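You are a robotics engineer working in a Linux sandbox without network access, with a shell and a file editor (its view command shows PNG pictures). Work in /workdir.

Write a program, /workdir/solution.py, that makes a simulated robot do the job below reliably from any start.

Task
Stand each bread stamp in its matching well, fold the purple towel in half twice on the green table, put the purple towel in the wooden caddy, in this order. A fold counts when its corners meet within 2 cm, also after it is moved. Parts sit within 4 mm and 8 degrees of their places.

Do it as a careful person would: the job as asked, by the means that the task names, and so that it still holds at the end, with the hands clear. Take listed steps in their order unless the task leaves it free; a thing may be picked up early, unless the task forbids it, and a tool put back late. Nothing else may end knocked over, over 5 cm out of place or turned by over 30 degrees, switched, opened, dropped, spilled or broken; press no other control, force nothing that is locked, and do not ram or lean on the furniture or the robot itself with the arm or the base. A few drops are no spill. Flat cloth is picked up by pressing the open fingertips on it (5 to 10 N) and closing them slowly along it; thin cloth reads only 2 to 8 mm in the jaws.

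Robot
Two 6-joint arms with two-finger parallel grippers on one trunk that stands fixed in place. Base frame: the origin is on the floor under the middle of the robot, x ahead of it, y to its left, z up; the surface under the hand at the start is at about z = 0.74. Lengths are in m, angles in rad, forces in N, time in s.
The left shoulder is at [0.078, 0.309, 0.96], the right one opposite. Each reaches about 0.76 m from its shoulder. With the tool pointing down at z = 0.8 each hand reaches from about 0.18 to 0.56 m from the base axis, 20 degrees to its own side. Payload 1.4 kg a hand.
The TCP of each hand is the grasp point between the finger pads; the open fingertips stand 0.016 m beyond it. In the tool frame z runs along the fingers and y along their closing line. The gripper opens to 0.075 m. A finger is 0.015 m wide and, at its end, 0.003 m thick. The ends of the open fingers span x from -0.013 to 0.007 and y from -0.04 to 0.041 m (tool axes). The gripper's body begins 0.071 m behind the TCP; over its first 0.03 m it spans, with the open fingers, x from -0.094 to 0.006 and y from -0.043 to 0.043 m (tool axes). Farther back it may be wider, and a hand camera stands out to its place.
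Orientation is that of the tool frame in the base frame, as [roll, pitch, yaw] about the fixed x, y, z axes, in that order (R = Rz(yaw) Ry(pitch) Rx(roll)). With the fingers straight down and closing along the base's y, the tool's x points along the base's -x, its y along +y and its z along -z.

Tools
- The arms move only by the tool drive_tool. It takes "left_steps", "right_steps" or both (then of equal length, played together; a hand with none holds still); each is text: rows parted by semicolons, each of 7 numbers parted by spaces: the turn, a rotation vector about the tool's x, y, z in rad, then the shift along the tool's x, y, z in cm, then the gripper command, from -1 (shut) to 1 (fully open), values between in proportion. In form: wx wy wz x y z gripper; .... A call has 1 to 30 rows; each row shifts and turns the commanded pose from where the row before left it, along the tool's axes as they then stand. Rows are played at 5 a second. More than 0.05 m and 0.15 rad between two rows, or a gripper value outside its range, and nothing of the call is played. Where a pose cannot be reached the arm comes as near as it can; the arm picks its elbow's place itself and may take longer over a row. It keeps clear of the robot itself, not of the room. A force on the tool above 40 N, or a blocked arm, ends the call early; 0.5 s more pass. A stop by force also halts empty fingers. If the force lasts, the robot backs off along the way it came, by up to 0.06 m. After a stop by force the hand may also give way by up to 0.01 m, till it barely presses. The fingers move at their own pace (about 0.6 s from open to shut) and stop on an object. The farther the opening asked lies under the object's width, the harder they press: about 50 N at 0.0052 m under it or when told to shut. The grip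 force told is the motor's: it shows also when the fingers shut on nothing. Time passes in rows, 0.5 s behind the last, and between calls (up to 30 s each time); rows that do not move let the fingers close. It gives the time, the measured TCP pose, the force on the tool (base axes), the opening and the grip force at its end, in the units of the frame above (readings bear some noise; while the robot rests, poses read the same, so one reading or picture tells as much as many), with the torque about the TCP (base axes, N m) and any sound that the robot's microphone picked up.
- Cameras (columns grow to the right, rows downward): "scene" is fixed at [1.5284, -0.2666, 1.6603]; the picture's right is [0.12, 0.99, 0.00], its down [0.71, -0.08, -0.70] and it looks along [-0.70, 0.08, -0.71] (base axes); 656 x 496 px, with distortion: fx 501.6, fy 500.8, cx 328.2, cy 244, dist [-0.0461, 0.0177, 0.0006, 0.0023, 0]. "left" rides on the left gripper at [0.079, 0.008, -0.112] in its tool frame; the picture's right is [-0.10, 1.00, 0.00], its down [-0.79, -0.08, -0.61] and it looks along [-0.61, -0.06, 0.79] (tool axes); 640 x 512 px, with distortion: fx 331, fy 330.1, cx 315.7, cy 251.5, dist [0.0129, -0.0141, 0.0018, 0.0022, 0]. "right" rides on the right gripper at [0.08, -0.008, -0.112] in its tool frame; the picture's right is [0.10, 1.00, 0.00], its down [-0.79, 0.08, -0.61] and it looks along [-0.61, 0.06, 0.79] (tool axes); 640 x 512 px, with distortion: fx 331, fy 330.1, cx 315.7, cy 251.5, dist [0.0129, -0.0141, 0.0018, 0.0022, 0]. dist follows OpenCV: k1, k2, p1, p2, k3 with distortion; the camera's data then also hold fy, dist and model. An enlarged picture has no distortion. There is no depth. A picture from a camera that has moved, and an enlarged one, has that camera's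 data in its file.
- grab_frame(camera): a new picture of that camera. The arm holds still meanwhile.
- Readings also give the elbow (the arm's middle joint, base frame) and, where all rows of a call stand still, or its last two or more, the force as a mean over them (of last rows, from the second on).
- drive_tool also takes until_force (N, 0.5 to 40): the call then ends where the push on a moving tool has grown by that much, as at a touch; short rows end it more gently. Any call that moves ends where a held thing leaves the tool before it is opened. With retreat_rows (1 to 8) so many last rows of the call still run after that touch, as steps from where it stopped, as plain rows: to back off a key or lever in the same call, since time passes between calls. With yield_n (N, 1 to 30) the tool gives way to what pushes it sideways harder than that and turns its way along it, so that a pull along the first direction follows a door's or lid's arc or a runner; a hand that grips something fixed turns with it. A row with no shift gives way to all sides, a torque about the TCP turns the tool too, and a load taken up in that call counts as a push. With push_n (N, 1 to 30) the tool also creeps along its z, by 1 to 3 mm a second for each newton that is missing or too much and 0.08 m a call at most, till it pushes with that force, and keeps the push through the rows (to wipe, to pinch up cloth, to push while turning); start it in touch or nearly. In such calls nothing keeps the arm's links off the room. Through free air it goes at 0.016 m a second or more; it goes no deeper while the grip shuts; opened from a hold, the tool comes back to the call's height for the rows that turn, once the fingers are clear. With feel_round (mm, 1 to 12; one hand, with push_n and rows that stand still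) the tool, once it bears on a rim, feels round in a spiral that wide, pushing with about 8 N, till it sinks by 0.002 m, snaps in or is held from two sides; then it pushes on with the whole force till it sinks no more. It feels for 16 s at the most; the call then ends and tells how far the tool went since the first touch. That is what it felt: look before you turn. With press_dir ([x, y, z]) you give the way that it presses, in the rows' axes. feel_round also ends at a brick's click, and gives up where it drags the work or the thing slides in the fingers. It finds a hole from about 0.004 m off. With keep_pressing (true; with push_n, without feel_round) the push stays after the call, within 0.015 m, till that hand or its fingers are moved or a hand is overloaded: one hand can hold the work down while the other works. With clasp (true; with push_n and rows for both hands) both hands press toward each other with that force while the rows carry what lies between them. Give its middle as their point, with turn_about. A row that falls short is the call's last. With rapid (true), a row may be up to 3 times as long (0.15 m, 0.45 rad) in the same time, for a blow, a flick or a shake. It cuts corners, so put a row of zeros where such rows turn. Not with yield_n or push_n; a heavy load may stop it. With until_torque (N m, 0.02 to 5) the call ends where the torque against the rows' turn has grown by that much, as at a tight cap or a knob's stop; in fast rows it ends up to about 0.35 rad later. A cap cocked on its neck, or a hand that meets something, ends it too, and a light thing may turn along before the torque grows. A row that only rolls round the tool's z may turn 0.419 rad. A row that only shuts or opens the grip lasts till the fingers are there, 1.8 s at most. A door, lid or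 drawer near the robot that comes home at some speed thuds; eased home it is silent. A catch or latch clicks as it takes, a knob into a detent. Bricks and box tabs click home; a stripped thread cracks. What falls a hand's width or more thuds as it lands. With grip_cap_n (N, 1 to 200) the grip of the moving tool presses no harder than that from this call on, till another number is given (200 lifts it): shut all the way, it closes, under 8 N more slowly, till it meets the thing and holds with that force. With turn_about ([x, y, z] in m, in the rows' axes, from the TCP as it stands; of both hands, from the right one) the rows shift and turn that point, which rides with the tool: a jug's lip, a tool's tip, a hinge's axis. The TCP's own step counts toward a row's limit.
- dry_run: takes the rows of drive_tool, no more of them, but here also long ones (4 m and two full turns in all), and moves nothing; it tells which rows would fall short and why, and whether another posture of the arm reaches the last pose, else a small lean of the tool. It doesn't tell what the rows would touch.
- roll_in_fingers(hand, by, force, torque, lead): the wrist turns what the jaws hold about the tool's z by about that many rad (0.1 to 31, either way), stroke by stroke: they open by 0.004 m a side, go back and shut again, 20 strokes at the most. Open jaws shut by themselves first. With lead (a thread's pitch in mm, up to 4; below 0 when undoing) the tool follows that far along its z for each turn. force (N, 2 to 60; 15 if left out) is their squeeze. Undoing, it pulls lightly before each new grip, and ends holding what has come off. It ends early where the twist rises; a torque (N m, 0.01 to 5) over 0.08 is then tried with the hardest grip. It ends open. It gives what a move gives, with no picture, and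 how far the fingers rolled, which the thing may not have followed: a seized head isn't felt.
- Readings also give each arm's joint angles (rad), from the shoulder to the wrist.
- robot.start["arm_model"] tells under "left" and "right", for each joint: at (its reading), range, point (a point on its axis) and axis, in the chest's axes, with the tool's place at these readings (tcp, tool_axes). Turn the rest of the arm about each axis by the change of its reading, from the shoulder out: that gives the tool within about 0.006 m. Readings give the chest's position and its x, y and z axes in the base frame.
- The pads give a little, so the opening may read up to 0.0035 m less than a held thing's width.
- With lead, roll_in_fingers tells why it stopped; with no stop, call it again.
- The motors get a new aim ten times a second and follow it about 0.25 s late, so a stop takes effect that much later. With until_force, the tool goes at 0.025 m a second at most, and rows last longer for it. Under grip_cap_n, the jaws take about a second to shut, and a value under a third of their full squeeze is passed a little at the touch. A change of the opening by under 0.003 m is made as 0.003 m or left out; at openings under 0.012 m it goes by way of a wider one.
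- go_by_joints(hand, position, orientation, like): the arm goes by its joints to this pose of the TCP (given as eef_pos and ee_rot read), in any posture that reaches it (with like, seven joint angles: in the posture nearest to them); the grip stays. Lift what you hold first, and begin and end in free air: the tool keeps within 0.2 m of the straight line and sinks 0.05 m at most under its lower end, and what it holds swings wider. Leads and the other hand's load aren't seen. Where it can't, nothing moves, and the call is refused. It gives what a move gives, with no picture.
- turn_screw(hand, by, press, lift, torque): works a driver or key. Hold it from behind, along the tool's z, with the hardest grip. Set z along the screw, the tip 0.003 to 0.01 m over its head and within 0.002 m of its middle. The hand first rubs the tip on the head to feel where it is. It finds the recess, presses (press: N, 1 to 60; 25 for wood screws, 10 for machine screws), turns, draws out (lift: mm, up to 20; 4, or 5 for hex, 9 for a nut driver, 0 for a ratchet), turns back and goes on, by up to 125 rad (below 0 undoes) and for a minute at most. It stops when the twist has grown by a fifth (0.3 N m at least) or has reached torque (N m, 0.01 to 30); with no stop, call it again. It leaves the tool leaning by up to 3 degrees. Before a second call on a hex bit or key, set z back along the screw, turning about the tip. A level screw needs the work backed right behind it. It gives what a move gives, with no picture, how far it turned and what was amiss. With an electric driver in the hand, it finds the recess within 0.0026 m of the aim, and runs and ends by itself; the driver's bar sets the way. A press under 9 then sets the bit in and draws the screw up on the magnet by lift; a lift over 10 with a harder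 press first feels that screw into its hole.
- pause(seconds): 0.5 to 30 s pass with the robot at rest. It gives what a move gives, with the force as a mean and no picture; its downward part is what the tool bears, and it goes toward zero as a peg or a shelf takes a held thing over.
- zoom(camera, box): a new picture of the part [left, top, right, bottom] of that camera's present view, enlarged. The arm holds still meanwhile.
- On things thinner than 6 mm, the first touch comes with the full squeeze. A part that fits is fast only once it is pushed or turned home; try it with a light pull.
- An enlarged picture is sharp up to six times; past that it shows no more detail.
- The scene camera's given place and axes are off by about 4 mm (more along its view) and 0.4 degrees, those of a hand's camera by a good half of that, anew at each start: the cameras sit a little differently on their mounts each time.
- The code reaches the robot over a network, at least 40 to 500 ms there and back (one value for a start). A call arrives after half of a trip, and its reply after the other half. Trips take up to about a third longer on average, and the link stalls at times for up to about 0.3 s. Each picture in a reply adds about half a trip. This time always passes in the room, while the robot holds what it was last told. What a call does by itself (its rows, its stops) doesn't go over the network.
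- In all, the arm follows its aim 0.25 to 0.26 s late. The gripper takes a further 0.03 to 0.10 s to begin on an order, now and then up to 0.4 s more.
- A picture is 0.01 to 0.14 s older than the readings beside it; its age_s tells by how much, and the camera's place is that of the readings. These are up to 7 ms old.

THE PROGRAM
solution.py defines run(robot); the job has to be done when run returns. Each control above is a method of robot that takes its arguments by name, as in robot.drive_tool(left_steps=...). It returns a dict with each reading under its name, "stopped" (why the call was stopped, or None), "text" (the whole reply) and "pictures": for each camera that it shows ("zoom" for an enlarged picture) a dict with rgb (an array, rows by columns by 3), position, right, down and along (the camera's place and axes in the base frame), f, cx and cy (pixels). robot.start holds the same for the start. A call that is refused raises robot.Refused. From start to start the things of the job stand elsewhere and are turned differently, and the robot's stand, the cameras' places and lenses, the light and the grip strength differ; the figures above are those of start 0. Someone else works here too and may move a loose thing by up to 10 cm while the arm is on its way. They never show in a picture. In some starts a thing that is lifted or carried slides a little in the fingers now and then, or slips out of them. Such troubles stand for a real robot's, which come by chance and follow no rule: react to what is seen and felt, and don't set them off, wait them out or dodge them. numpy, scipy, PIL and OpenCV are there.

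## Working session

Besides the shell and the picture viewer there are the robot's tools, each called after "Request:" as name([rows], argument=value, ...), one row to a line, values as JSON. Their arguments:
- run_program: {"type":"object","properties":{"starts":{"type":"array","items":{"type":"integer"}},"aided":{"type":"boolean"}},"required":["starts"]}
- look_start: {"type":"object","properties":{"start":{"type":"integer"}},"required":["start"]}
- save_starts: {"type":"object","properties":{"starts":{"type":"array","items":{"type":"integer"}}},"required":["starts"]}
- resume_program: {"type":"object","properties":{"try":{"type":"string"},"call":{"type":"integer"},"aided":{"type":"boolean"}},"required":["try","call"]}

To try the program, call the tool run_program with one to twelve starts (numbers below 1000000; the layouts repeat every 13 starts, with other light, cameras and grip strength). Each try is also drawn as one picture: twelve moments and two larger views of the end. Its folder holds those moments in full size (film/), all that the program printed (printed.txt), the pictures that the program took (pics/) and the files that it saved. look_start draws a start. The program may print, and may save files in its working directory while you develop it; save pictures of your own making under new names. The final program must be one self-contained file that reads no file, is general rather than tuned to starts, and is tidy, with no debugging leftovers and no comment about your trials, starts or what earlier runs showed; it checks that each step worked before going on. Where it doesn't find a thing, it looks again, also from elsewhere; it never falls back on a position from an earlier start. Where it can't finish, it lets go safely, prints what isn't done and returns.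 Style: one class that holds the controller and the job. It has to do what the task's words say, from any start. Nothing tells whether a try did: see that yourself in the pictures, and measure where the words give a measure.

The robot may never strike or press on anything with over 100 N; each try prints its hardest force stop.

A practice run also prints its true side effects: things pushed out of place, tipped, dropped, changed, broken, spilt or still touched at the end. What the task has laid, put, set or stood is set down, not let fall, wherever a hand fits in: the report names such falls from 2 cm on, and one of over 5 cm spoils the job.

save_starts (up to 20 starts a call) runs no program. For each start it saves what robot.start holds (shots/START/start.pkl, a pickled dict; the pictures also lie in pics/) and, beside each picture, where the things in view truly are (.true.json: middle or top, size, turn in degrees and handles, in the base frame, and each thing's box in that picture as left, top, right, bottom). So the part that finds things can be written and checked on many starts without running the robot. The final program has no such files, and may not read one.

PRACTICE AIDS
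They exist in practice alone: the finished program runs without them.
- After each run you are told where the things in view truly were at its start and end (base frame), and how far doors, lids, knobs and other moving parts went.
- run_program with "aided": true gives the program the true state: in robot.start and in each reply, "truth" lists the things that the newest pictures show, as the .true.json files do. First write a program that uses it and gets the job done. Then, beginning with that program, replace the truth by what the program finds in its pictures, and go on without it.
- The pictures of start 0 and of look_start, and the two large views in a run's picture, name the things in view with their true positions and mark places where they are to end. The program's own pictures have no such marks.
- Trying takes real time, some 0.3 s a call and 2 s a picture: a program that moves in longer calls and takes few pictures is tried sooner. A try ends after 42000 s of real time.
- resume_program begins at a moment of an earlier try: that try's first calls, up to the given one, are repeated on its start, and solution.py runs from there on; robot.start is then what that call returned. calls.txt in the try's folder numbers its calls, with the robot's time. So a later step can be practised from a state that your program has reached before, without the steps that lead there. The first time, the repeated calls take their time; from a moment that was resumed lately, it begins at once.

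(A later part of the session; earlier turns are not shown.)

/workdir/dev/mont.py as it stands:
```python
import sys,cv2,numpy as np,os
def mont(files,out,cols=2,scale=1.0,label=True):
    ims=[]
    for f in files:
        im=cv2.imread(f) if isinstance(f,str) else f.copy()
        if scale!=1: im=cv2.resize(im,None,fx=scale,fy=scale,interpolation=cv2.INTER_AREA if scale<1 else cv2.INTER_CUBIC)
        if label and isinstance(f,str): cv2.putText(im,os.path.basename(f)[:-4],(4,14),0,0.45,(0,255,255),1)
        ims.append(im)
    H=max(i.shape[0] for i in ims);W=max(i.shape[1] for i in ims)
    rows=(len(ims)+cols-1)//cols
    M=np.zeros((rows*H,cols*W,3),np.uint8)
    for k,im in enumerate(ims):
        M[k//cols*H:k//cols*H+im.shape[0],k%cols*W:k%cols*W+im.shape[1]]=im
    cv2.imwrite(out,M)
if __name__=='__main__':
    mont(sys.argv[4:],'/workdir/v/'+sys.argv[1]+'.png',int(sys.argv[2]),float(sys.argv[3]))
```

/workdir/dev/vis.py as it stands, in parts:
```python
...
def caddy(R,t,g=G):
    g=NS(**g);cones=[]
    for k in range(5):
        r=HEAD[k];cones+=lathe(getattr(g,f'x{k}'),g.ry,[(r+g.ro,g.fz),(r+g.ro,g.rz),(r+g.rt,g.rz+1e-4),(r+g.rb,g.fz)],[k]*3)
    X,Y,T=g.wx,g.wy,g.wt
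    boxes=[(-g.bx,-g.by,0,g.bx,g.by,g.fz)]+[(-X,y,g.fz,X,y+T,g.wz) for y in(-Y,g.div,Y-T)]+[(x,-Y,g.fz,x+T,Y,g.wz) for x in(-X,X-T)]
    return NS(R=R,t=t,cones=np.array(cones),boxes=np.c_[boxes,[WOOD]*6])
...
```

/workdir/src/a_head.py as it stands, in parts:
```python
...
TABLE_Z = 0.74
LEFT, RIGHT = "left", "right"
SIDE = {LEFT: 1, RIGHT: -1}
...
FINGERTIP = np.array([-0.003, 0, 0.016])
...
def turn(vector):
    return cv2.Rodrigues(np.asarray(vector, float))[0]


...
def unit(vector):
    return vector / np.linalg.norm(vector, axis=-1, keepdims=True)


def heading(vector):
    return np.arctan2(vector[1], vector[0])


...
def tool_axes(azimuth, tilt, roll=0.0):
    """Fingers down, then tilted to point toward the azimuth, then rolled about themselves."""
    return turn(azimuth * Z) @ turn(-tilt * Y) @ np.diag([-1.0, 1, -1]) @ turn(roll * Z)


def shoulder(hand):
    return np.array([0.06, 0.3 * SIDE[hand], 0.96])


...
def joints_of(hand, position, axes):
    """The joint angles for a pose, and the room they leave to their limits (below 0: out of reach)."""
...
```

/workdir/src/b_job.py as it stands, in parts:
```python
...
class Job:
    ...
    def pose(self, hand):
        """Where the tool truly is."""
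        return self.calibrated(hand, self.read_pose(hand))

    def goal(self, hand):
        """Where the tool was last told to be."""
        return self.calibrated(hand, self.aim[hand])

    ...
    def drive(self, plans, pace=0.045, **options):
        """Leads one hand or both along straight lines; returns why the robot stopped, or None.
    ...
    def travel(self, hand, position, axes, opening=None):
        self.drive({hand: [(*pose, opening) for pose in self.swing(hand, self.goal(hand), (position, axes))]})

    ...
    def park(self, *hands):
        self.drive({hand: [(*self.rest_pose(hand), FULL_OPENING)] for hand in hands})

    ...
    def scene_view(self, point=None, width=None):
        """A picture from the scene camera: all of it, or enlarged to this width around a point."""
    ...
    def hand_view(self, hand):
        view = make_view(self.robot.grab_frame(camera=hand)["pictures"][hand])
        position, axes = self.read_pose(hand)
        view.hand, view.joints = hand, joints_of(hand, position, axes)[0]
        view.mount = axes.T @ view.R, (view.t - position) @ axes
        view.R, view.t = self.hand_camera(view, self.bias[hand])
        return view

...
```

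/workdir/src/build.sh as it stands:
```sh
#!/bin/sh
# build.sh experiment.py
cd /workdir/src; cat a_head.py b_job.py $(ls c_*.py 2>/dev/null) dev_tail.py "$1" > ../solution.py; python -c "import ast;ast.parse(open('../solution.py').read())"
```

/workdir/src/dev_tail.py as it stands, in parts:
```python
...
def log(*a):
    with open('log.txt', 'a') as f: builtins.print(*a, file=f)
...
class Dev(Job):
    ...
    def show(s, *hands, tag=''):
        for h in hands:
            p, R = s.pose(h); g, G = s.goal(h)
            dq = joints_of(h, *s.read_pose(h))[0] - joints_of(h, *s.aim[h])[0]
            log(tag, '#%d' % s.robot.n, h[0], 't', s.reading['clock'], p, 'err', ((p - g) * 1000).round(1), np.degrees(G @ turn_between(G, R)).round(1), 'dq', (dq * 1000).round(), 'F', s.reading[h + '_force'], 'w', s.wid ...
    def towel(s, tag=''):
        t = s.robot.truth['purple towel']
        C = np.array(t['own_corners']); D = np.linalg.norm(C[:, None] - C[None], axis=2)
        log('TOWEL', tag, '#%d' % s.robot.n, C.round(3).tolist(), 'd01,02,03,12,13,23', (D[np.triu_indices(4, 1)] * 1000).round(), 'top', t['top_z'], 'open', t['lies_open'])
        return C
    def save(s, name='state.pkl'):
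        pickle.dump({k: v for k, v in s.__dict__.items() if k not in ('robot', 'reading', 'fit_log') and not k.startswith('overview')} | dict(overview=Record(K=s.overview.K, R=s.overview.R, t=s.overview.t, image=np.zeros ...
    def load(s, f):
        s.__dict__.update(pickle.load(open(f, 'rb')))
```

Request:
run_program(starts=[4], aided=true)

```text
start 4: the program ran to its end; ended at 62 s after 44 calls; force stops 0; side effects: none; picture: runs/008_start4/film.png
truly, at the start (base frame, m): wooden caddy middle [0.47, 0.19, 0.755], turned 90.0 degrees; smallest bread stamp middle [0.479, 0.393, 0.796], turned 92.0 degrees; small bread stamp middle [0.612, 0.427, 0.796], turned 101.0 degrees; medium bread stamp middle [0.342, 0.416, 0.796], turned -164.0 degrees; large bread stamp middle [0.418, 0.391, 0.796], turned 92.0 degrees; largest bread stamp middle [0.546, 0.395, 0.796], turned 92.0 degrees; purple towel middle [0.457, -0.304, 0.741], its own corners [[0.643, -0.087, 0.741], [0.329, -0.055, 0.742], [0.278, -0.513, 0.741], [0.593, -0.546, 0.74]], 100% lying open; green table top [0.67, 0.07, 0.74], turned 90.0 degrees; wooden caddy top [0.47, 0.154, 0.748], turned 90.0 degrees; stamp board middle [0.482, 0.393, 0.745], turned 92.0 degrees
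truly, at the end (base frame, m): wooden caddy middle [0.47, 0.19, 0.755], turned 90.0 degrees; smallest bread stamp middle [0.479, 0.393, 0.796], turned 92.0 degrees; small bread stamp middle [0.612, 0.427, 0.796], turned 101.0 degrees; medium bread stamp middle [0.342, 0.416, 0.796], turned -164.0 degrees; large bread stamp middle [0.418, 0.391, 0.796], turned 92.0 degrees; largest bread stamp middle [0.546, 0.395, 0.796], turned 92.0 degrees; purple towel middle [0.457, -0.304, 0.741], its own corners [[0.643, -0.087, 0.741], [0.329, -0.055, 0.742], [0.278, -0.513, 0.741], [0.593, -0.546, 0.74]], 100% lying open; green table top [0.67, 0.07, 0.74], turned 90.0 degrees; wooden caddy top [0.47, 0.154, 0.748], turned 90.0 degrees; stamp board middle [0.482, 0.393, 0.745], turned 92.0 degrees; yellow t-shirt middle [0.917, -0.039, 0.772], its own corners (two of the hem, then the upper outer ends) [[0.996, -0.035, 0.741], [0.924, -0.043, 0.741], [0.868, 0.059, 0.741], [0.972, -0.116, 0.741]], the middle of its top edge [0.833, -0.016, 0.745], 21% lying open
```

```bash
cd /workdir; cat runs/008*/log.txt
```

```text
bias [ 0.1  0.1 -0.2 -1.1  0.7  4.7] [ 0.6  0.2  0.5 -1.3  3.6  1.1] caddy err [ 6.1 -2.6] 0.8 res [ 0.4  0.7 -0.4 -0.2 -0.3 -0.9 -0.2  0.3  1.4  1.3 -0.   0.6  0.6  0.6 -0.2 -0.7 -0.2  0.1  0.4 -1.1  0.3 -1.3  0.2 -0.4  1.5  0.8  1.7 -0.3 -1.  -1.   0.9 -0.2 -1.6
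  1.2  0.8  0.6] fix [0.0106 0.0103 0.0022] clock 30.3
0.010 tip 0.7512 #20 r t 35.6 [ 0.5013 -0.0011  0.7686] err [0.4 0.9 1.2] [ 0.2  0.2 -0.4] dq [ -1.   3. -10.   8.  -3.   7.] F [5.5, 3.7, -0.6] w 0.0 40.5
0.004 tip 0.7483 #21 r t 36.7 [ 0.5015 -0.0006  0.7658] err [0.6 1.4 4.3] [ 0.2  0.1 -0.3] dq [  0.  -2. -14.  16.  -2.   7.] F [-1.7, 0.0, -0.7] w 0.0 40.0
0.000 tip 0.7433 #22 r t 37.7 [ 0.5006 -0.0014  0.7608] err [-0.4  0.5  3.3] [ 0.1  0.2 -0.3] dq [ 0. -3. -8. 14. -2.  7.] F [1.6, 1.0, 0.7] w 0.0 40.5
-0.004 tip 0.7406 #23 r t 38.7 [ 0.5012 -0.0017  0.7581] err [0.3 0.2 4.6] [ 0.2  0.2 -0.3] dq [-1. -6. -8. 14. -2.  6.] F [-2.5, -1.7, 0.8] w 0.0 40.1
-0.010 tip 0.7372 #24 r t 39.8 [ 0.5023 -0.0013  0.7547] err [1.4 0.6 7.2] [ 0.3  0.  -0.3] dq [ -2.  -9. -13.  19.  -3.   5.] F [0.1, 1.1, 2.5] w 0.0 40.5
-0.020 tip 0.7363 #25 r t 40.8 [ 0.5018 -0.0009  0.7538] err [ 0.9  1.  16.3] [ 0.3  0.1 -0.3] dq [ -1. -25. -20.  44.  -3.   6.] F [-1.7, -1.6, 4.8] w 0.0 40.1
-0.030 tip 0.7359 #26 r t 41.8 [ 0.5017 -0.0008  0.7534] err [ 0.8  1.1 25.9] [ 0.3  0.1 -0.3] dq [ -1. -44. -22.  65.  -3.   6.] F [-3.3, -1.8, 9.6] w 0.0 40.1
-0.020 tip 0.7363 #27 r t 43.1 [ 0.5022 -0.0019  0.7538] err [ 1.3  0.1 16.3] [ 0.3  0.1 -0.5] dq [ -2. -27. -16.  41.  -2.   7.] F [-8.0, -5.9, 6.1] w 0.0 40.8
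-0.010 tip 0.7372 #28 r t 44.1 [ 0.5019 -0.0012  0.7547] err [1.  0.7 7.2] [ 0.2  0.1 -0.3] dq [ -1.  -8. -15.  22.  -2.   6.] F [0.4, 0.9, 2.2] w 0.0 40.1
0.000 tip 0.7376 #29 r t 45.1 [ 0.5021 -0.0016  0.7551] err [ 1.2  0.3 -2.4] [ 0.2  0.1 -0.3] dq [-2.  9. -8. -2. -3.  5.] F [0.8, 1.0, 0.8] w 0.0 40.1
0.010 tip 0.7437 #30 r t 46.2 [ 0.4981 -0.0036  0.7611] err [-2.8 -1.6 -6.3] [-0.3  0.8 -0.4] dq [-1. 11.  3.  1. -2.  7.] F [0.9, -0.4, -1.4] w 0.0 39.7
0.100 tip 0.8381 #31 r t 47.2 [ 0.4998 -0.0022  0.8555] err [-1.1 -0.3 -1.9] [-0.   0.4 -0.2] dq [-1.  4. -0.  3. -3.  4.] F [-2.1, -2.0, -2.5] w 0.0 40.6
0.010 tip 0.7495 #33 r t 51.0 [ 0.4996 -0.01    0.7654] err [-1.5 -0.2 -0.5] [-0.2  0.1  0.1] dq [ 2. -2.  4.  1.  2. -0.] F [-3.9, -1.3, 1.0] w 0.0 40.1
0.004 tip 0.7465 #34 r t 52.0 [ 0.4999 -0.0092  0.7625] err [-1.2  0.6  2.6] [-0.2 -0.   0.1] dq [ 3. -8.  3.  5.  3.  1.] F [-4.9, -2.5, 2.3] w 0.0 40.4
0.000 tip 0.7417 #35 r t 53.0 [ 0.4997 -0.01    0.7576] err [-1.4 -0.3  1.7] [-0.3  0.2  0.1] dq [ 2. -5. -1. 11.  3. -0.] F [-1.6, -0.6, 1.2] w 0.0 40.1
-0.004 tip 0.7401 #36 r t 54.1 [ 0.5008 -0.009   0.756 ] err [-0.3  0.7  4.1] [-0.1 -0.1  0.1] dq [ 3. -8. -2. 10.  3. -0.] F [-0.6, 0.2, 0.3] w 0.0 40.5
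-0.010 tip 0.7366 #37 r t 55.1 [ 0.5003 -0.0099  0.7526] err [-0.8 -0.2  6.7] [-0.2  0.1 -0. ] dq [  1. -15.  -2.  20.   2.   1.] F [-1.5, -1.0, 2.4] w 0.0 40.5
-0.020 tip 0.7360 #38 r t 56.1 [ 0.5002 -0.0094  0.7519] err [-0.9  0.3 16. ] [0.1 0.4 0.1] dq [ -0. -32.  -8.  45.  -5.   0.] F [-5.5, -4.3, 7.7] w 0.0 40.3
-0.030 tip 0.7353 #39 r t 57.2 [ 0.5    -0.0092  0.7511] err [-1.1  0.5 25.2] [0.4 0.7 0.1] dq [ -2. -51. -12.  70. -12.   1.] F [-10.7, -7.2, 11.0] w 0.0 40.9
-0.020 tip 0.7364 #40 r t 58.3 [ 0.5002 -0.0092  0.7522] err [-0.9  0.5 16.3] [0.5 0.6 0.2] dq [ -3. -31. -11.  48. -14.  -2.] F [1.7, -0.1, 4.3] w 0.0 39.8
-0.010 tip 0.7366 #41 r t 59.3 [ 0.4998 -0.0088  0.7524] err [-1.3  0.9  6.5] [0.4 0.6 0.3] dq [ -1. -10.  -8.  23. -13.  -2.] F [-1.8, -0.7, 3.0] w 0.0 40.4
0.000 tip 0.7372 #42 r t 60.4 [ 0.4998 -0.009   0.753 ] err [-1.3  0.7 -2.9] [0.5 0.6 0.2] dq [ -2.   9.  -4.   1. -14.  -1.] F [1.7, 0.5, -0.5] w 0.0 40.5
0.010 tip 0.7453 #43 r t 61.4 [ 0.4986 -0.0097  0.7612] err [-2.5  0.1 -4.7] [0.3 0.8 0.1] dq [ -1.   9.   2.  -2. -11.   0.] F [1.3, 0.0, -1.1] w 0.0 40.4
0.100 tip 0.8380 #44 r t 62.4 [ 0.5    -0.01    0.8538] err [-1.  -0.3 -2.1] [0.4 0.5 0.2] dq [ -3.   3.   4.  -2. -12.  -2.] F [-0.3, -0.4, -1.7] w 0.0 39.7
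```

```bash
cd /workdir/src; cat >> dev_tail.py <<'EOF'
    def z(s, p, w=0.6, tag=''):
        s.scene_view(np.array(p, float), w); return s.towel(tag)
    def cloth_axes(s, hand, points, across, least=0.0):
        best = None
        for sign, tilt in product((1, -1), np.arange(-0.8, 0.81, 0.05)):
            axes = tool_axes(heading(sign * across) - np.pi / 2, tilt)
            room = min(s.room(hand, p - axes @ FINGERTIP, axes) for p in points)
            cost = abs(tilt - least) + 20 * max(0, 0.1 - room) + 0.05 * abs(joints_of(hand, points[0], axes)[0][5])
            if best is None or cost < best[0]: best = cost, axes
        return best[1]
    def tips(s, plans, **kw):
        """plans of (tip point, axes, opening, rows)"""
        return s.drive({h: [(p - R @ FINGERTIP, R, *rest) for p, R, *rest in plan] for h, plan in plans.items()}, **kw)
    def tip(s, h):
        p, R = s.pose(h); return p + R @ FINGERTIP
def flat(p): return np.array([p[0], p[1], TABLE_Z])
EOF
cat > e2.py <<'EOF'
def run(robot):
    j = Dev(robot); j.load('/workdir/runs/008_start4/018_state.pkl'); t0 = time.time()
    off = j.caddy.t - flat(j.robot.truth['wooden caddy']['centre'])
    C = j.towel('start') + off
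    # drag by pressing
    P = flat((C[0] + C[1]) / 2) - 0.02 * Y; D = np.array([0.025, 0.06, 0])
    R = j.cloth_axes(RIGHT, [P + 0.05 * Z, P + D + 0.05 * Z], X)
    j.travel(RIGHT, P + 0.06 * Z - R @ FINGERTIP, R, 0.075)
    j.tips({RIGHT: [(P + 0.005 * Z, R), (P - 0.014 * Z, R, None, 3), (P - 0.014 * Z + D, R, None, 7)]}); j.show(RIGHT, tag='drag')
    j.z([0.45, -0.3, 0.74], 0.7, 'dragged')
    j.tips({RIGHT: [(P + 0.01 * Z + D, R, None, 2), (P + 0.06 * Z + D, R)]})
    FL, NL, NR, FR = j.z([0.45, -0.3, 0.74], 0.7, 'let go') + off
    ex, ey = unit(flat(FL) - flat(NL)), unit(flat(NL) - flat(NR)); gap = 0.04
    out = {LEFT: ey, RIGHT: -ey}
    mid = {h: flat(c) + 0.013 * ex - out[h] * (gap / 2 + 0.008) for h, c in ((LEFT, NL), (RIGHT, NR))}
    A = {h: j.cloth_axes(h, [mid[h] + 0.04 * Z, mid[h] - 0.02 * Z], ey) for h in SIDE}
    for h in (RIGHT, LEFT): j.travel(h, mid[h] + 0.04 * Z - A[h] @ FINGERTIP, A[h], gap)
    j.tips({h: [(mid[h] + 0.006 * Z, A[h], None, 3)] for h in SIDE}); j.show(*SIDE, tag='hover')
    j.mid, j.A, j.out, j.off, j.gap = mid, A, out, off, gap
    for h in SIDE: j.hand_view(h)
    j.save()
    j.tips({h: [(mid[h] - 0.018 * Z, A[h], None, 3), (mid[h] - 0.018 * Z, A[h], None, 1), (mid[h] - 0.018 * Z - out[h] * gap / 2, A[h], 0, 8)] for h in SIDE}); j.show(*SIDE, tag='pinch')
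    for h in SIDE: j.hand_view(h)
    log(j.tips({h: [(mid[h] + 0.05 * Z - out[h] * gap / 2, A[h], 0, 5)] for h in SIDE})); j.show(*SIDE, tag='lift')
    for h in SIDE: j.hand_view(h)
    j.z([0.35, -0.25, 0.77], 0.6, 'lifted'); j.save(); log('real', time.time() - t0)
EOF
./build.sh e2.py; ls ../runs/008_start4
```

```text
018_state.pkl
calls.txt
film
film.png
log.txt
pics
printed.txt
solution.py
```

Request:
resume_program(try="008_start4", call=18, aided=true)

```text
start 4: the program ran to its end; ended at 56 s after 17 calls; force stops 0; side effects: bc towel is still touched; picture: runs/009_start4/film.png
truly, at the start (base frame, m): wooden caddy middle [0.47, 0.19, 0.755], turned 90.0 degrees; smallest bread stamp middle [0.479, 0.393, 0.796], turned 92.0 degrees; small bread stamp middle [0.612, 0.427, 0.796], turned 101.0 degrees; medium bread stamp middle [0.342, 0.416, 0.796], turned -164.0 degrees; large bread stamp middle [0.418, 0.391, 0.796], turned 92.0 degrees; largest bread stamp middle [0.546, 0.395, 0.796], turned 92.0 degrees; purple towel middle [0.457, -0.304, 0.741], its own corners [[0.643, -0.087, 0.741], [0.329, -0.055, 0.742], [0.278, -0.513, 0.741], [0.593, -0.546, 0.74]], 100% lying open; green table top [0.67, 0.07, 0.74], turned 90.0 degrees; wooden caddy top [0.47, 0.154, 0.748], turned 90.0 degrees; stamp board middle [0.482, 0.393, 0.745], turned 92.0 degrees
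truly, at the end (base frame, m): wooden caddy middle [0.47, 0.19, 0.755], turned 90.0 degrees; smallest bread stamp middle [0.479, 0.393, 0.796], turned 92.0 degrees; small bread stamp middle [0.612, 0.427, 0.796], turned 101.0 degrees; medium bread stamp middle [0.342, 0.416, 0.796], turned -164.0 degrees; large bread stamp middle [0.418, 0.391, 0.796], turned 92.0 degrees; largest bread stamp middle [0.546, 0.395, 0.796], turned 92.0 degrees; purple towel middle [0.457, -0.246, 0.75], its own corners [[0.65, -0.038, 0.741], [0.357, -0.028, 0.772], [0.287, -0.403, 0.775], [0.575, -0.493, 0.741]], 94% lying open; green table top [0.67, 0.07, 0.74], turned 90.0 degrees; wooden caddy top [0.47, 0.154, 0.748], turned 90.0 degrees; frame parts board middle [0.43, -0.01, 0.38], turned 90.0 degrees
```

```bash
cd /workdir; d=$(ls -d runs/* | tail -1); echo $d; cat $d/log.txt; ls $d $d/pics | grep -v json; python dev/mont.py a 3 0.8 $(ls $d/pics/*.png | tail -9)
```

```text
runs/009_start4
TOWEL start #0 [[0.643, -0.087, 0.741], [0.329, -0.055, 0.742], [0.278, -0.513, 0.741], [0.593, -0.546, 0.74]] d01,02,03,12,13,23 [316. 561. 462. 461. 557. 317.] top 0.742 open 1.0
drag #2 r t 38.4 [ 0.5184 -0.0435  0.7553] err [ 1.3 -3.1 14.6] [ 0.3 -0.5 -0.5] dq [ -6. -43.  28.   5.  -0.   2.] F [-5.2, -5.0, 3.6] w 0.075 0.1
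TOWEL dragged #3 [[0.667, -0.042, 0.741], [0.354, 0.006, 0.742], [0.281, -0.449, 0.741], [0.594, -0.497, 0.741]] d01,02,03,12,13,23 [317. 561. 461. 461. 557. 317.] top 0.742 open 1.0
TOWEL let go #5 [[0.667, -0.042, 0.741], [0.354, 0.006, 0.742], [0.281, -0.449, 0.741], [0.594, -0.497, 0.741]] d01,02,03,12,13,23 [317. 561. 461. 461. 557. 317.] top 0.742 open 1.0
hover #8 l t 49.1 [ 0.3645 -0.026   0.7638] err [-1.  -0.2  1.8] [-0.1  0.1 -0.1] dq [ 1. -5.  2.  3. -2. -0.] F [-5.6, 5.6, 0.3] w 0.0401 0.1
hover #8 r t 49.1 [ 0.3015 -0.4236  0.7639] err [0.  1.8 1.9] [ 0.  -0.4  0.4] dq [  5. -13.   9.  -2.  -3.  -3.] F [-1.4, -0.2, 0.7] w 0.0404 0.0
pinch #11 l t 52.6 [ 0.3669 -0.0501  0.7593] err [ 4.5 -4.6 21.3] [-1.8 -0.4  0.2] dq [ -6. -40. -12.  25. -17.  -2.] F [-1.4, 2.9, 6.5] w 0.0034 7.2
pinch #11 r t 52.6 [ 0.3053 -0.4139  0.7538] err [ 0.7 -8.2 15.8] [-1.6  0.6  0.2] dq [ -7. -41. -23.  64.  30. -10.] F [0.0, -1.7, 11.8] w 0.0028 9.8
None
lift #14 l t 55.3 [ 0.3635 -0.0479  0.8014] err [ 1.1 -2.4 -4.6] [-0.8  0.5  0.2] dq [ -4.  14.  -6. -11. -17.  -0.] F [-0.4, -0.2, -1.9] w 0.002 57.1
lift #14 r t 55.3 [ 0.3028 -0.4063  0.8037] err [-1.8 -0.6 -2.3] [-0.3  0.5  0. ] dq [ 0.  7.  3. -3.  8. -0.] F [0.1, 0.0, -0.9] w 0.0028 9.4
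TOWEL lifted #17 [[0.65, -0.038, 0.741], [0.357, -0.028, 0.772], [0.287, -0.403, 0.775], [0.575, -0.493, 0.741]] d01,02,03,12,13,23 [295. 516. 461. 381. 514. 304.] top 0.805 open 0.94
real 154.02922534942627
runs/009_start4:
010_state.pkl
017_state.pkl
calls.txt
film
film.png
log.txt
pics
printed.txt
solution.py

runs/009_start4/pics:
023_scene.png
027_zoom.png
029_zoom.png
035_left.png
036_right.png
038_left.png
039_right.png
042_left.png
043_right.png
044_zoom.png
```

View /workdir/v/a.png

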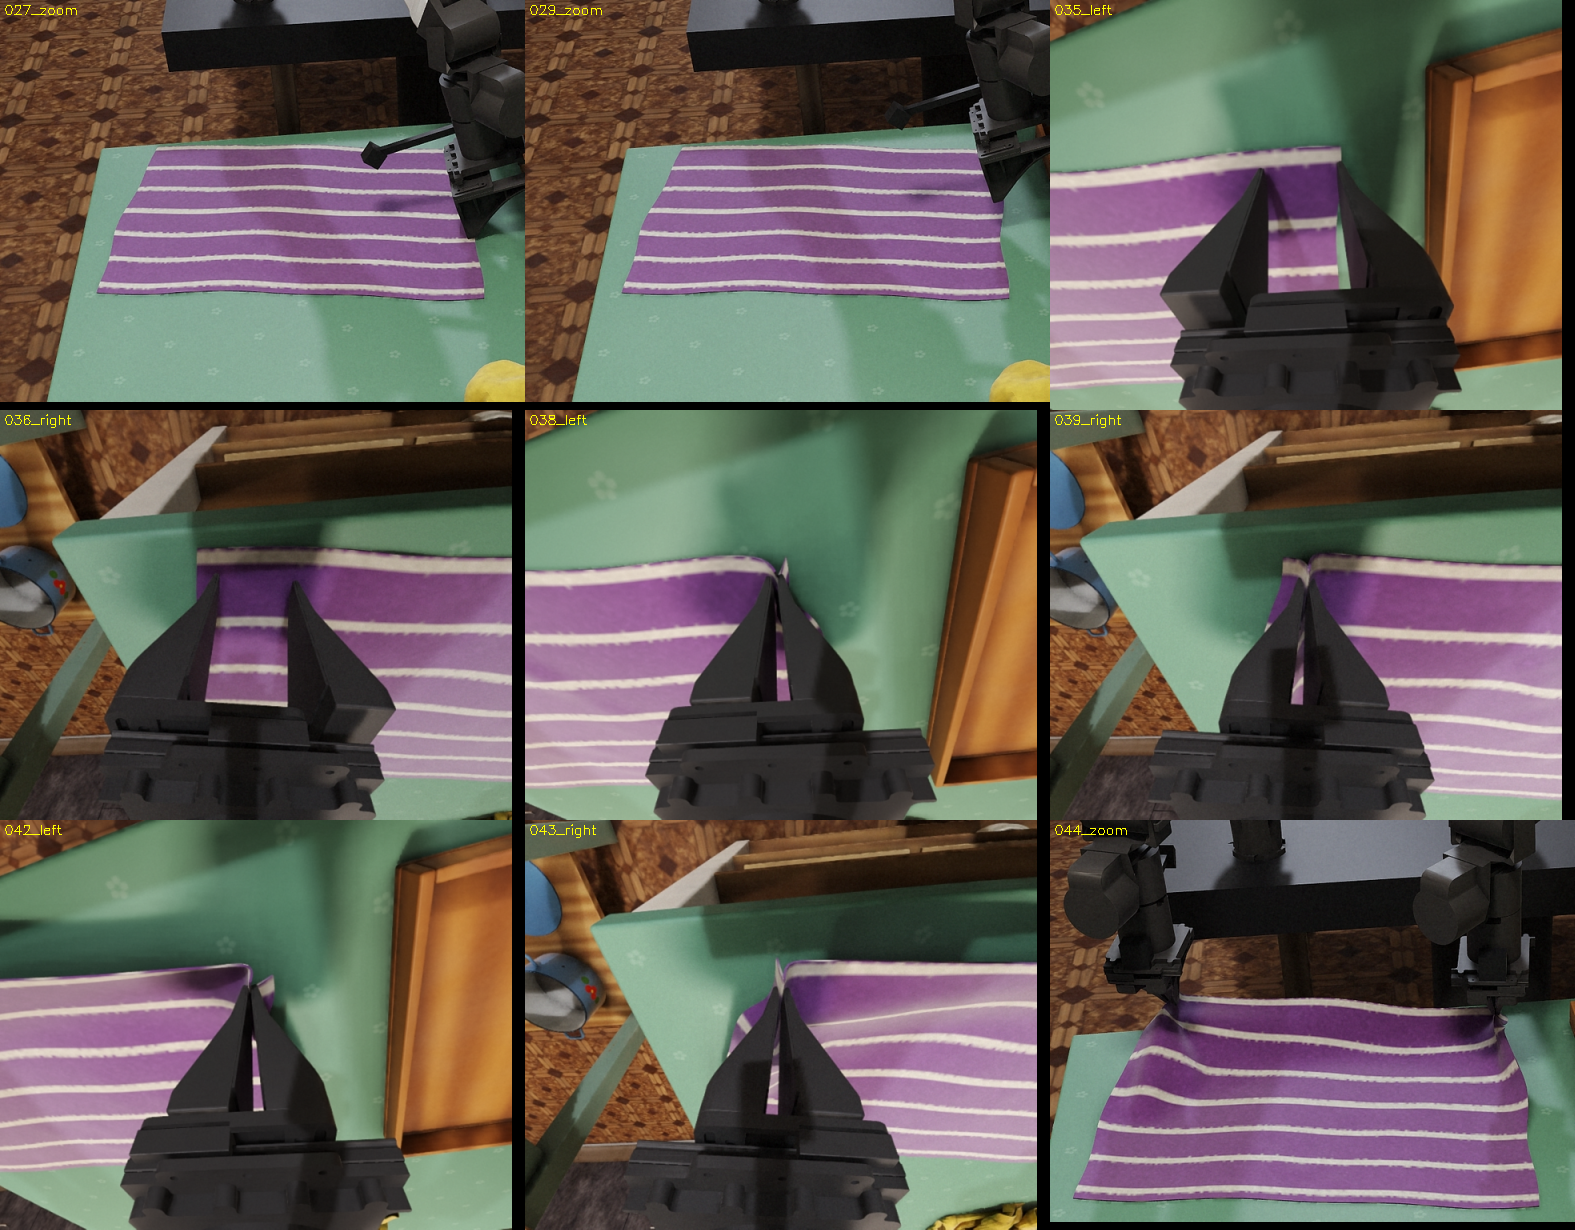

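```bash
cd /workdir/src; tail -n 3 ../runs/009_start4/calls.txt; cat > last.sh <<'EOF'
#!/bin/sh
# last.sh N cols scale
cd /workdir; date; d=$(ls -d runs/* | tail -1); echo $d $(ls $d | grep pkl) last call $(tail -n 1 $d/calls.txt); cat $d/log.txt; grep -A12 Traceback $d/printed.txt; python dev/mont.py a ${2:-3} ${3:-0.8} $(ls $d/pics/*.png | tail -${1:-6})
EOF
chmod +x last.sh; cat > e3.py <<'EOF'
def run(robot):
    j = Dev(robot); j.load('/workdir/runs/009_start4/017_state.pkl'); t0 = time.time()
    span = np.linalg.norm((j.tip(LEFT) - j.tip(RIGHT))[:2]) - 0.003; log('span', span)
    yl = j.caddy.t[1] - 0.18 - 0.048; xa = 0.325; H = 0.304
    Y0 = {LEFT: yl, RIGHT: yl - span}
    def at(x, z):
        out = {}
        for h in SIDE:
            p = np.array([x, Y0[h], TABLE_Z + z]); base = tool_axes(0, 0)
            way = np.cross(unit(flat(p) - flat(shoulder(h))), Z)
            for t in np.arange(0, 1.3, 0.02):
                R = turn(t * way) @ base
                if j.room(h, p - R @ FINGERTIP, R) > 0.1: break
            out[h] = (p, R)
        return out
    def go(pts, **kw):
        pts = [at(*p) for p in pts]
        log('  tilts', [round(np.degrees(np.arccos(-p[h][1][2, 2]))) for p in pts for h in SIDE], j.tips({h: [p[h] for p in pts] for h in SIDE}, **kw)); j.show(*SIDE)
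    go([(xa + 0.02, 0.15), (xa + 0.01, 0.25), (xa, H + 0.025)], pace=0.03)
    j.z([0.35, -0.22, 0.88], 0.75, 'hang'); j.save()
    go([(xa + 0.01, H), (xa + 0.09, H - 0.085), (xa + 0.17, H - 0.165)], pace=0.02)
    C = j.z([0.4, -0.22, 0.8], 0.7, 'laid') + j.off
    for h in SIDE: j.hand_view(h)
    j.save()
    xe = (C[0][0] + C[3][0]) / 2 + 0.013
    r = H - 0.165
    go([(xe + 0.10, 0.11), (xe + 0.05, 0.06), (xe + 0.015, 0.025), (xe, 0.012)], pace=0.02)
    j.z([0.4, -0.22, 0.76], 0.65, 'down')
    for h in SIDE: j.hand_view(h)
    j.Y0 = Y0; j.save(); log('real', time.time() - t0)
EOF
./build.sh e3.py
```

```text
33 55.5 s grab_frame
34 55.7 s grab_frame
35 56.0 s zoom
```

Request:
resume_program(try="009_start4", call=35, aided=true)

```text
start 4: the program ran to its end; ended at 67 s after 10 calls; force stops 0; side effects: bc towel is still touched; picture: runs/010_start4/film.png
truly, at the start (base frame, m): wooden caddy middle [0.47, 0.19, 0.755], turned 90.0 degrees; smallest bread stamp middle [0.479, 0.393, 0.796], turned 92.0 degrees; small bread stamp middle [0.612, 0.427, 0.796], turned 101.0 degrees; medium bread stamp middle [0.342, 0.416, 0.796], turned -164.0 degrees; large bread stamp middle [0.418, 0.391, 0.796], turned 92.0 degrees; largest bread stamp middle [0.546, 0.395, 0.796], turned 92.0 degrees; purple towel middle [0.457, -0.304, 0.741], its own corners [[0.643, -0.087, 0.741], [0.329, -0.055, 0.742], [0.278, -0.513, 0.741], [0.593, -0.546, 0.74]], 100% lying open; green table top [0.67, 0.07, 0.74], turned 90.0 degrees; wooden caddy top [0.47, 0.154, 0.748], turned 90.0 degrees; stamp board middle [0.482, 0.393, 0.745], turned 92.0 degrees
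truly, at the end (base frame, m): wooden caddy middle [0.47, 0.19, 0.755], turned 90.0 degrees; smallest bread stamp middle [0.479, 0.393, 0.796], turned 92.0 degrees; small bread stamp middle [0.612, 0.427, 0.796], turned 101.0 degrees; medium bread stamp middle [0.342, 0.416, 0.796], turned -164.0 degrees; large bread stamp middle [0.418, 0.391, 0.796], turned 92.0 degrees; largest bread stamp middle [0.546, 0.395, 0.796], turned 92.0 degrees; purple towel middle [0.447, -0.22, 0.744], its own corners [[0.363, 0.004, 0.741], [0.388, -0.018, 0.742], [0.384, -0.396, 0.742], [0.376, -0.448, 0.742]], 51% lying open; green table top [0.67, 0.07, 0.74], turned 90.0 degrees; wooden caddy top [0.47, 0.154, 0.748], turned 90.0 degrees; stamp board middle [0.482, 0.393, 0.745], turned 92.0 degrees
```

```bash
cd /workdir/src; ./last.sh 7 4 0.7
```

```text
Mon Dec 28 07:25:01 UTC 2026
runs/010_start4 002_state.pkl 006_state.pkl 010_state.pkl last call 45 66.8 s grab_frame
span 0.36080874830411114
  tilts [0, 0, 13, 2, 23, 19] None
 #1 l t 59.0 [ 0.3216 -0.0349  1.0781] err [ 3.4  0.8 -4.9] [ 0.6  0.1 -0.2] dq [ -6.  10.   3.  -4.   1. -11.] F [1.8, -1.4, 0.3] w 0.002 57.0
 #1 r t 59.0 [ 0.3185 -0.3987  1.0814] err [ 1.4  0.8 -1.7] [ 0.6  0.2 -0.1] dq [-1.  8. -2.  1. -9.  3.] F [3.7, -0.1, 2.3] w 0.0028 9.5
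TOWEL hang #2 [[0.402, 0.003, 0.8], [0.318, -0.029, 1.044], [0.309, -0.399, 1.05], [0.35, -0.451, 0.818]] d01,02,03,12,13,23 [260. 482. 457. 370. 480. 241.] top 1.088 open 0.25
  tilts [21, 14, 15, 2, 21, 1] None
 #3 l t 62.7 [ 0.4874 -0.0359  0.8931] err [-0.3  1.3 -0.1] [ 0.1  0.2 -0.1] dq [-2. -1.  2.  2. -1. -3.] F [-7.7, 4.8, -2.4] w 0.002 56.7
 #3 r t 62.7 [ 0.4905 -0.4015  0.8961] err [-1.2 -0.2  1.2] [-0.1 -0.1 -0. ] dq [ -1. -11.  16.  -7.   0.  -0.] F [-8.6, 1.9, -2.1] w 0.0028 10.0
TOWEL laid #4 [[0.386, 0.009, 0.741], [0.483, -0.027, 0.862], [0.474, -0.398, 0.867], [0.374, -0.451, 0.742]] d01,02,03,12,13,23 [159. 435. 460. 371. 454. 169.] top 0.899 open 0.49
  tilts [19, 0, 8, 0, 0, 0, 0, 0] None
 #7 l t 66.2 [ 0.3984 -0.0408  0.7651] err [ 2.2 -0.2 -2.9] [-0.6  0.  -0.1] dq [ -5.   7.  -2. -11.  -8.  -6.] F [8.7, -7.2, -2.3] w 0.002 57.1
 #7 r t 66.2 [ 0.3947 -0.3994  0.7667] err [-1.4  2.  -1.3] [ 0.3  1.  -0.1] dq [  4.  12. -12.  18.  -1.   6.] F [1.1, 0.0, 1.7] w 0.0028 9.9
TOWEL down #8 [[0.363, 0.004, 0.741], [0.388, -0.018, 0.742], [0.384, -0.396, 0.742], [0.376, -0.448, 0.742]] d01,02,03,12,13,23 [ 33. 401. 452. 378. 430.  53.] top 0.769 open 0.51
real 122.42760038375854
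```

View /workdir/v/a.png

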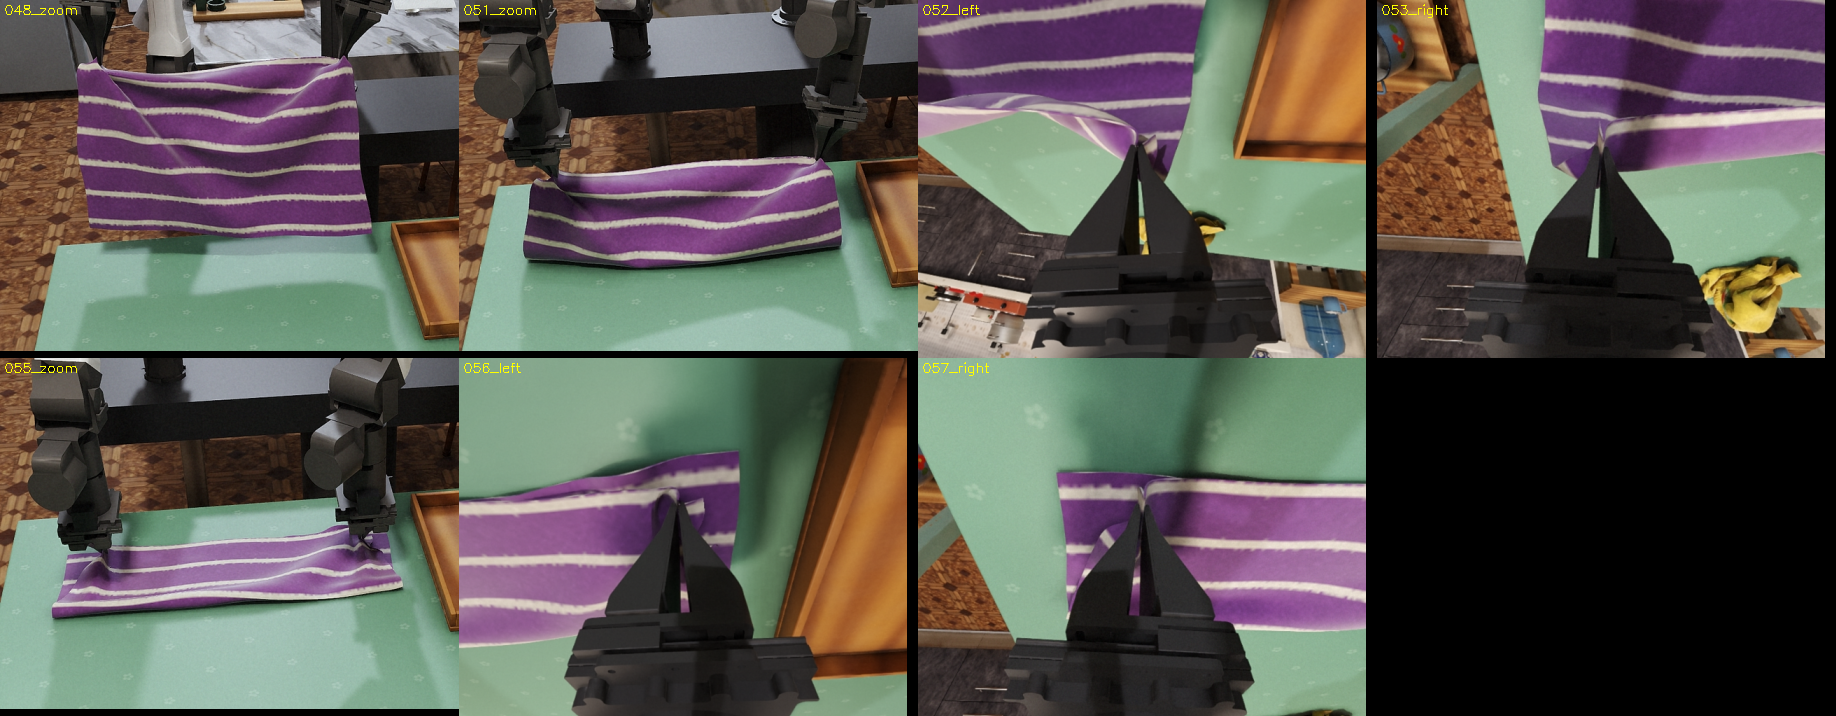

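```bash
cd /workdir/src; cat > e4.py <<'EOF'
def run(robot):
    j = Dev(robot); j.load('/workdir/runs/010_start4/010_state.pkl'); t0 = time.time()
    G = {h: j.goal(h) for h in SIDE}; P = {h: G[h][0] + G[h][1] @ FINGERTIP for h in SIDE}; A = tool_axes(0, 0)
    P[LEFT] += [-0.022, 0, 0]; P[RIGHT] += [-0.005, 0, 0]
    j.tips({h: [(P[h], A, None, 3)] for h in SIDE}); j.z([0.4, -0.22, 0.76], 0.6, 'moved')
    f = flat(P[RIGHT])
    j.tips({LEFT: [(P[LEFT], A, None, 2), (P[LEFT] + 0.015 * Y, A, 0.04, 6), (P[LEFT] + 0.015 * Y + 0.05 * Z, A, 0.04, 3)],
            RIGHT: [(f - 0.006 * Z, A, None, 2), (f - 0.006 * Z - 0.02 * Y, A, 0.04, 6), (f - 0.02 * Y + 0.06 * Z, A, 0.04, 3)]})
    for h in SIDE: j.hand_view(h)
    j.park(*SIDE)
    C = j.z([0.45, -0.22, 0.74], 0.55, 'released') + j.off; j.save()
    # two layers, in the middle
    M = flat(C.mean(0)) + 0.075 * X
    R = j.cloth_axes(RIGHT, [M + 0.25 * Z, M - 0.02 * Z], Y)
    j.travel(RIGHT, M + 0.04 * Z - R @ FINGERTIP, R, 0.05)
    j.tips({RIGHT: [(M + 0.006 * Z, R), (M - 0.018 * Z, R, None, 3), (M - 0.018 * Z, R, None, 1), (M - 0.018 * Z, R, 0, 8)]}); j.show(RIGHT, tag='pinch')
    j.hand_view(RIGHT)
    j.tips({RIGHT: [(M + 0.06 * Z, R, None, 4)]}); j.show(RIGHT, tag='lift'); j.z([0.45, -0.22, 0.77], 0.55, 'lift')
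    j.tips({RIGHT: [(M + 0.25 * Z, R, None, 7)]}); j.show(RIGHT, tag='lift'); j.z([0.45, -0.22, 0.85], 0.55, 'hang')
    j.M, j.Rm = M, R; j.save(); log('real', time.time() - t0)
EOF
./build.sh e4.py
```

```text
(no output)
```

Request:
resume_program(try="010_start4", call=45, aided=true)

```text
start 4: the program ran to its end; ended at 86 s after 14 calls; force stops 0; side effects: bc towel is still touched; picture: runs/011_start4/film.png
truly, at the start (base frame, m): wooden caddy middle [0.47, 0.19, 0.755], turned 90.0 degrees; smallest bread stamp middle [0.479, 0.393, 0.796], turned 92.0 degrees; small bread stamp middle [0.612, 0.427, 0.796], turned 101.0 degrees; medium bread stamp middle [0.342, 0.416, 0.796], turned -164.0 degrees; large bread stamp middle [0.418, 0.391, 0.796], turned 92.0 degrees; largest bread stamp middle [0.546, 0.395, 0.796], turned 92.0 degrees; purple towel middle [0.457, -0.304, 0.741], its own corners [[0.643, -0.087, 0.741], [0.329, -0.055, 0.742], [0.278, -0.513, 0.741], [0.593, -0.546, 0.74]], 100% lying open; green table top [0.67, 0.07, 0.74], turned 90.0 degrees; wooden caddy top [0.47, 0.154, 0.748], turned 90.0 degrees; stamp board middle [0.482, 0.393, 0.745], turned 92.0 degrees
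truly, at the end (base frame, m): wooden caddy middle [0.47, 0.19, 0.755], turned 90.0 degrees; smallest bread stamp middle [0.479, 0.393, 0.796], turned 92.0 degrees; small bread stamp middle [0.612, 0.427, 0.796], turned 101.0 degrees; medium bread stamp middle [0.342, 0.416, 0.796], turned -164.0 degrees; large bread stamp middle [0.418, 0.391, 0.796], turned 92.0 degrees; largest bread stamp middle [0.546, 0.395, 0.796], turned 92.0 degrees; purple towel middle [0.436, -0.227, 0.888], its own corners [[0.356, -0.206, 0.767], [0.359, -0.204, 0.781], [0.387, -0.268, 0.785], [0.403, -0.249, 0.771]], 7% lying open; green table top [0.67, 0.07, 0.74], turned 90.0 degrees; wooden caddy top [0.47, 0.154, 0.748], turned 90.0 degrees; stamp board middle [0.482, 0.393, 0.745], turned 92.0 degrees
```

```bash
cd /workdir/src; ./last.sh 6 3 0.8
```

```text
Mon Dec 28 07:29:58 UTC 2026
runs/011_start4 007_state.pkl 014_state.pkl last call 59 85.8 s zoom
TOWEL moved #2 [[0.339, 0.004, 0.741], [0.367, -0.018, 0.742], [0.382, -0.396, 0.742], [0.378, -0.449, 0.742]] d01,02,03,12,13,23 [ 36. 402. 455. 378. 431.  53.] top 0.768 open 0.51
TOWEL released #7 [[0.337, -0.003, 0.741], [0.355, -0.011, 0.743], [0.379, -0.443, 0.745], [0.382, -0.462, 0.742]] d01,02,03,12,13,23 [ 20. 442. 461. 433. 452.  19.] top 0.759 open 0.52
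pinch #9 r t 81.7 [ 0.4434 -0.2307  0.7541] err [ 5.1  1.6 17. ] [-0.1 -1.3 -0. ] dq [  4. -43.  -8.  30.   6.   3.] F [-3.0, -0.5, 7.4] w 0.0026 55.4
lift #11 r t 83.4 [ 0.4371 -0.2324  0.8114] err [-1.1 -0.1 -3.7] [-0.4  0.3 -0.2] dq [ 3.  9.  2. -4.  6.  5.] F [-0.8, -0.3, -0.9] w 0.0026 55.3
TOWEL lift #12 [[0.342, -0.03, 0.741], [0.357, -0.037, 0.743], [0.373, -0.407, 0.743], [0.379, -0.421, 0.741]] d01,02,03,12,13,23 [ 17. 378. 393. 370. 385.  15.] top 0.816 open 0.43
lift #13 r t 85.7 [ 0.4372 -0.234   1.0022] err [-1.  -1.7 -2.9] [-0.3  0.1 -0.1] dq [ -1.  -6.  20. -12.   5.  -1.] F [-6.2, 0.1, -4.8] w 0.0026 55.4
TOWEL hang #14 [[0.347, -0.215, 0.769], [0.35, -0.213, 0.783], [0.383, -0.271, 0.787], [0.403, -0.257, 0.772]] d01,02,03,12,13,23 [14. 69. 70. 67. 70. 29.] top 1.006 open 0.08
real 143.86368608474731
```

View /workdir/v/a.png

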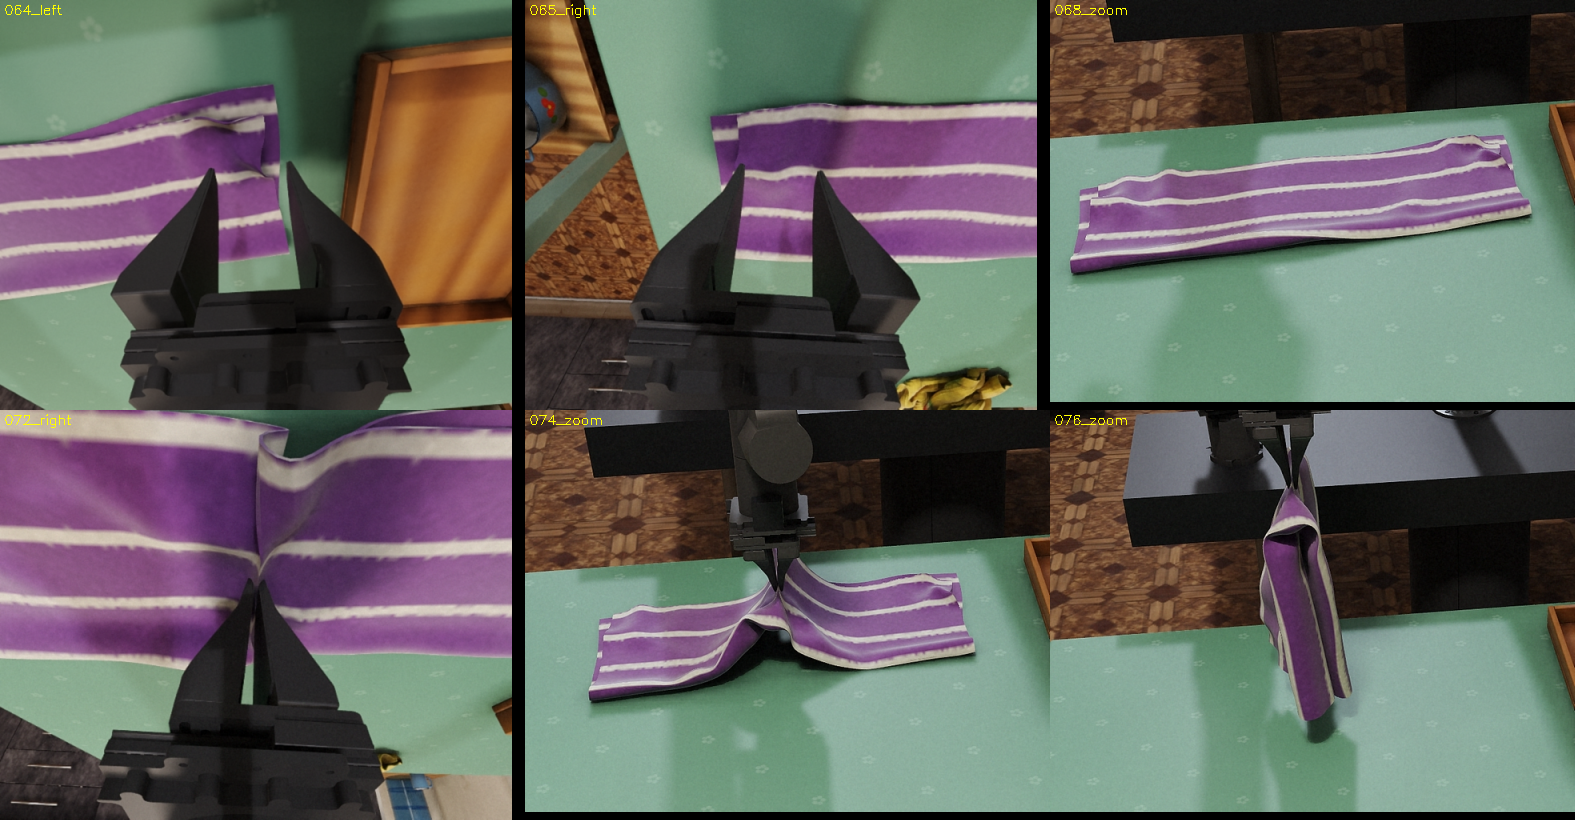

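```bash
cd /workdir/src; cat > e5.py <<'EOF'
def run(robot):
    j = Dev(robot); j.load('/workdir/runs/011_start4/014_state.pkl'); t0 = time.time()
    R = j.Rm; x = 0.42; y0 = j.caddy.t[1] - 0.21
    def at(dy, z, lean=0.0, w=None, n=None): return (np.array([x, y0 - dy, TABLE_Z + z]), turn(lean * X) @ R, w, n)
    R2 = tool_axes(0, 0.3); R = R2
    j.tips({RIGHT: [at(0, 0.25)]}, pace=0.03); j.z([0.42, -0.05, 0.85], 0.5, 'hang')
    j.tips({RIGHT: [at(0.015, 0.215), at(0.045, 0.19, 0.1), at(0.10, 0.18, 0.2)]}, pace=0.015); j.z([0.42, -0.08, 0.83], 0.5, 'broom')
    R = tool_axes(0, 0.1)
    j.tips({RIGHT: [at(0.17, 0.125, 0.35), at(0.235, 0.06, 0.5), at(0.28, 0.022, 0.6)]}, pace=0.02); j.z([0.42, -0.17, 0.76], 0.5, 'laid')
    p, A, *_ = at(0.28, 0.022, 0.6)
    j.tips({RIGHT: [(p, A, 0.035, 3), (p - 0.04 * A[:, 2] - 0.01 * Y, A, None, 3), (p + 0.15 * Z - 0.08 * Y, A)]}); j.park(RIGHT)
    C = j.z([0.42, -0.17, 0.74], 0.4, 'folded') + j.off; j.save()
    # transfer
    c = flat(C.mean(0)); M = c + 0.07 * X - 0.034 * Y
    R = j.cloth_axes(LEFT, [M + 0.05 * Z, M - 0.02 * Z], Y); log('tilt', R[:, 2])
    j.travel(LEFT, M + 0.05 * Z - R @ FINGERTIP, R, 0.05); j.hand_view(LEFT); j.M, j.Rm = M, R; j.save()
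    j.tips({LEFT: [(M + 0.008 * Z, R), (M - 0.016 * Z, R, None, 3), (M - 0.016 * Z, R, None, 1), (M - 0.016 * Z, R, 0, 8)]}); j.show(LEFT, tag='pinch')
    j.hand_view(LEFT)
    R2 = turn(0.35 * np.cross(unit(M - flat(shoulder(LEFT))), Z)) @ tool_axes(0, 0.1)
    j.tips({LEFT: [(M + 0.05 * Z, R, None, 3), (M + 0.26 * Z - 0.05 * X + 0.03 * Y, R2, None, 7)]}); j.show(LEFT, tag='lift'); j.z(M + 0.13 * Z, 0.5, 'hang')
    j.save(); log('real', time.time() - t0)
EOF
./build.sh e5.py
```

```text
(no output)
```

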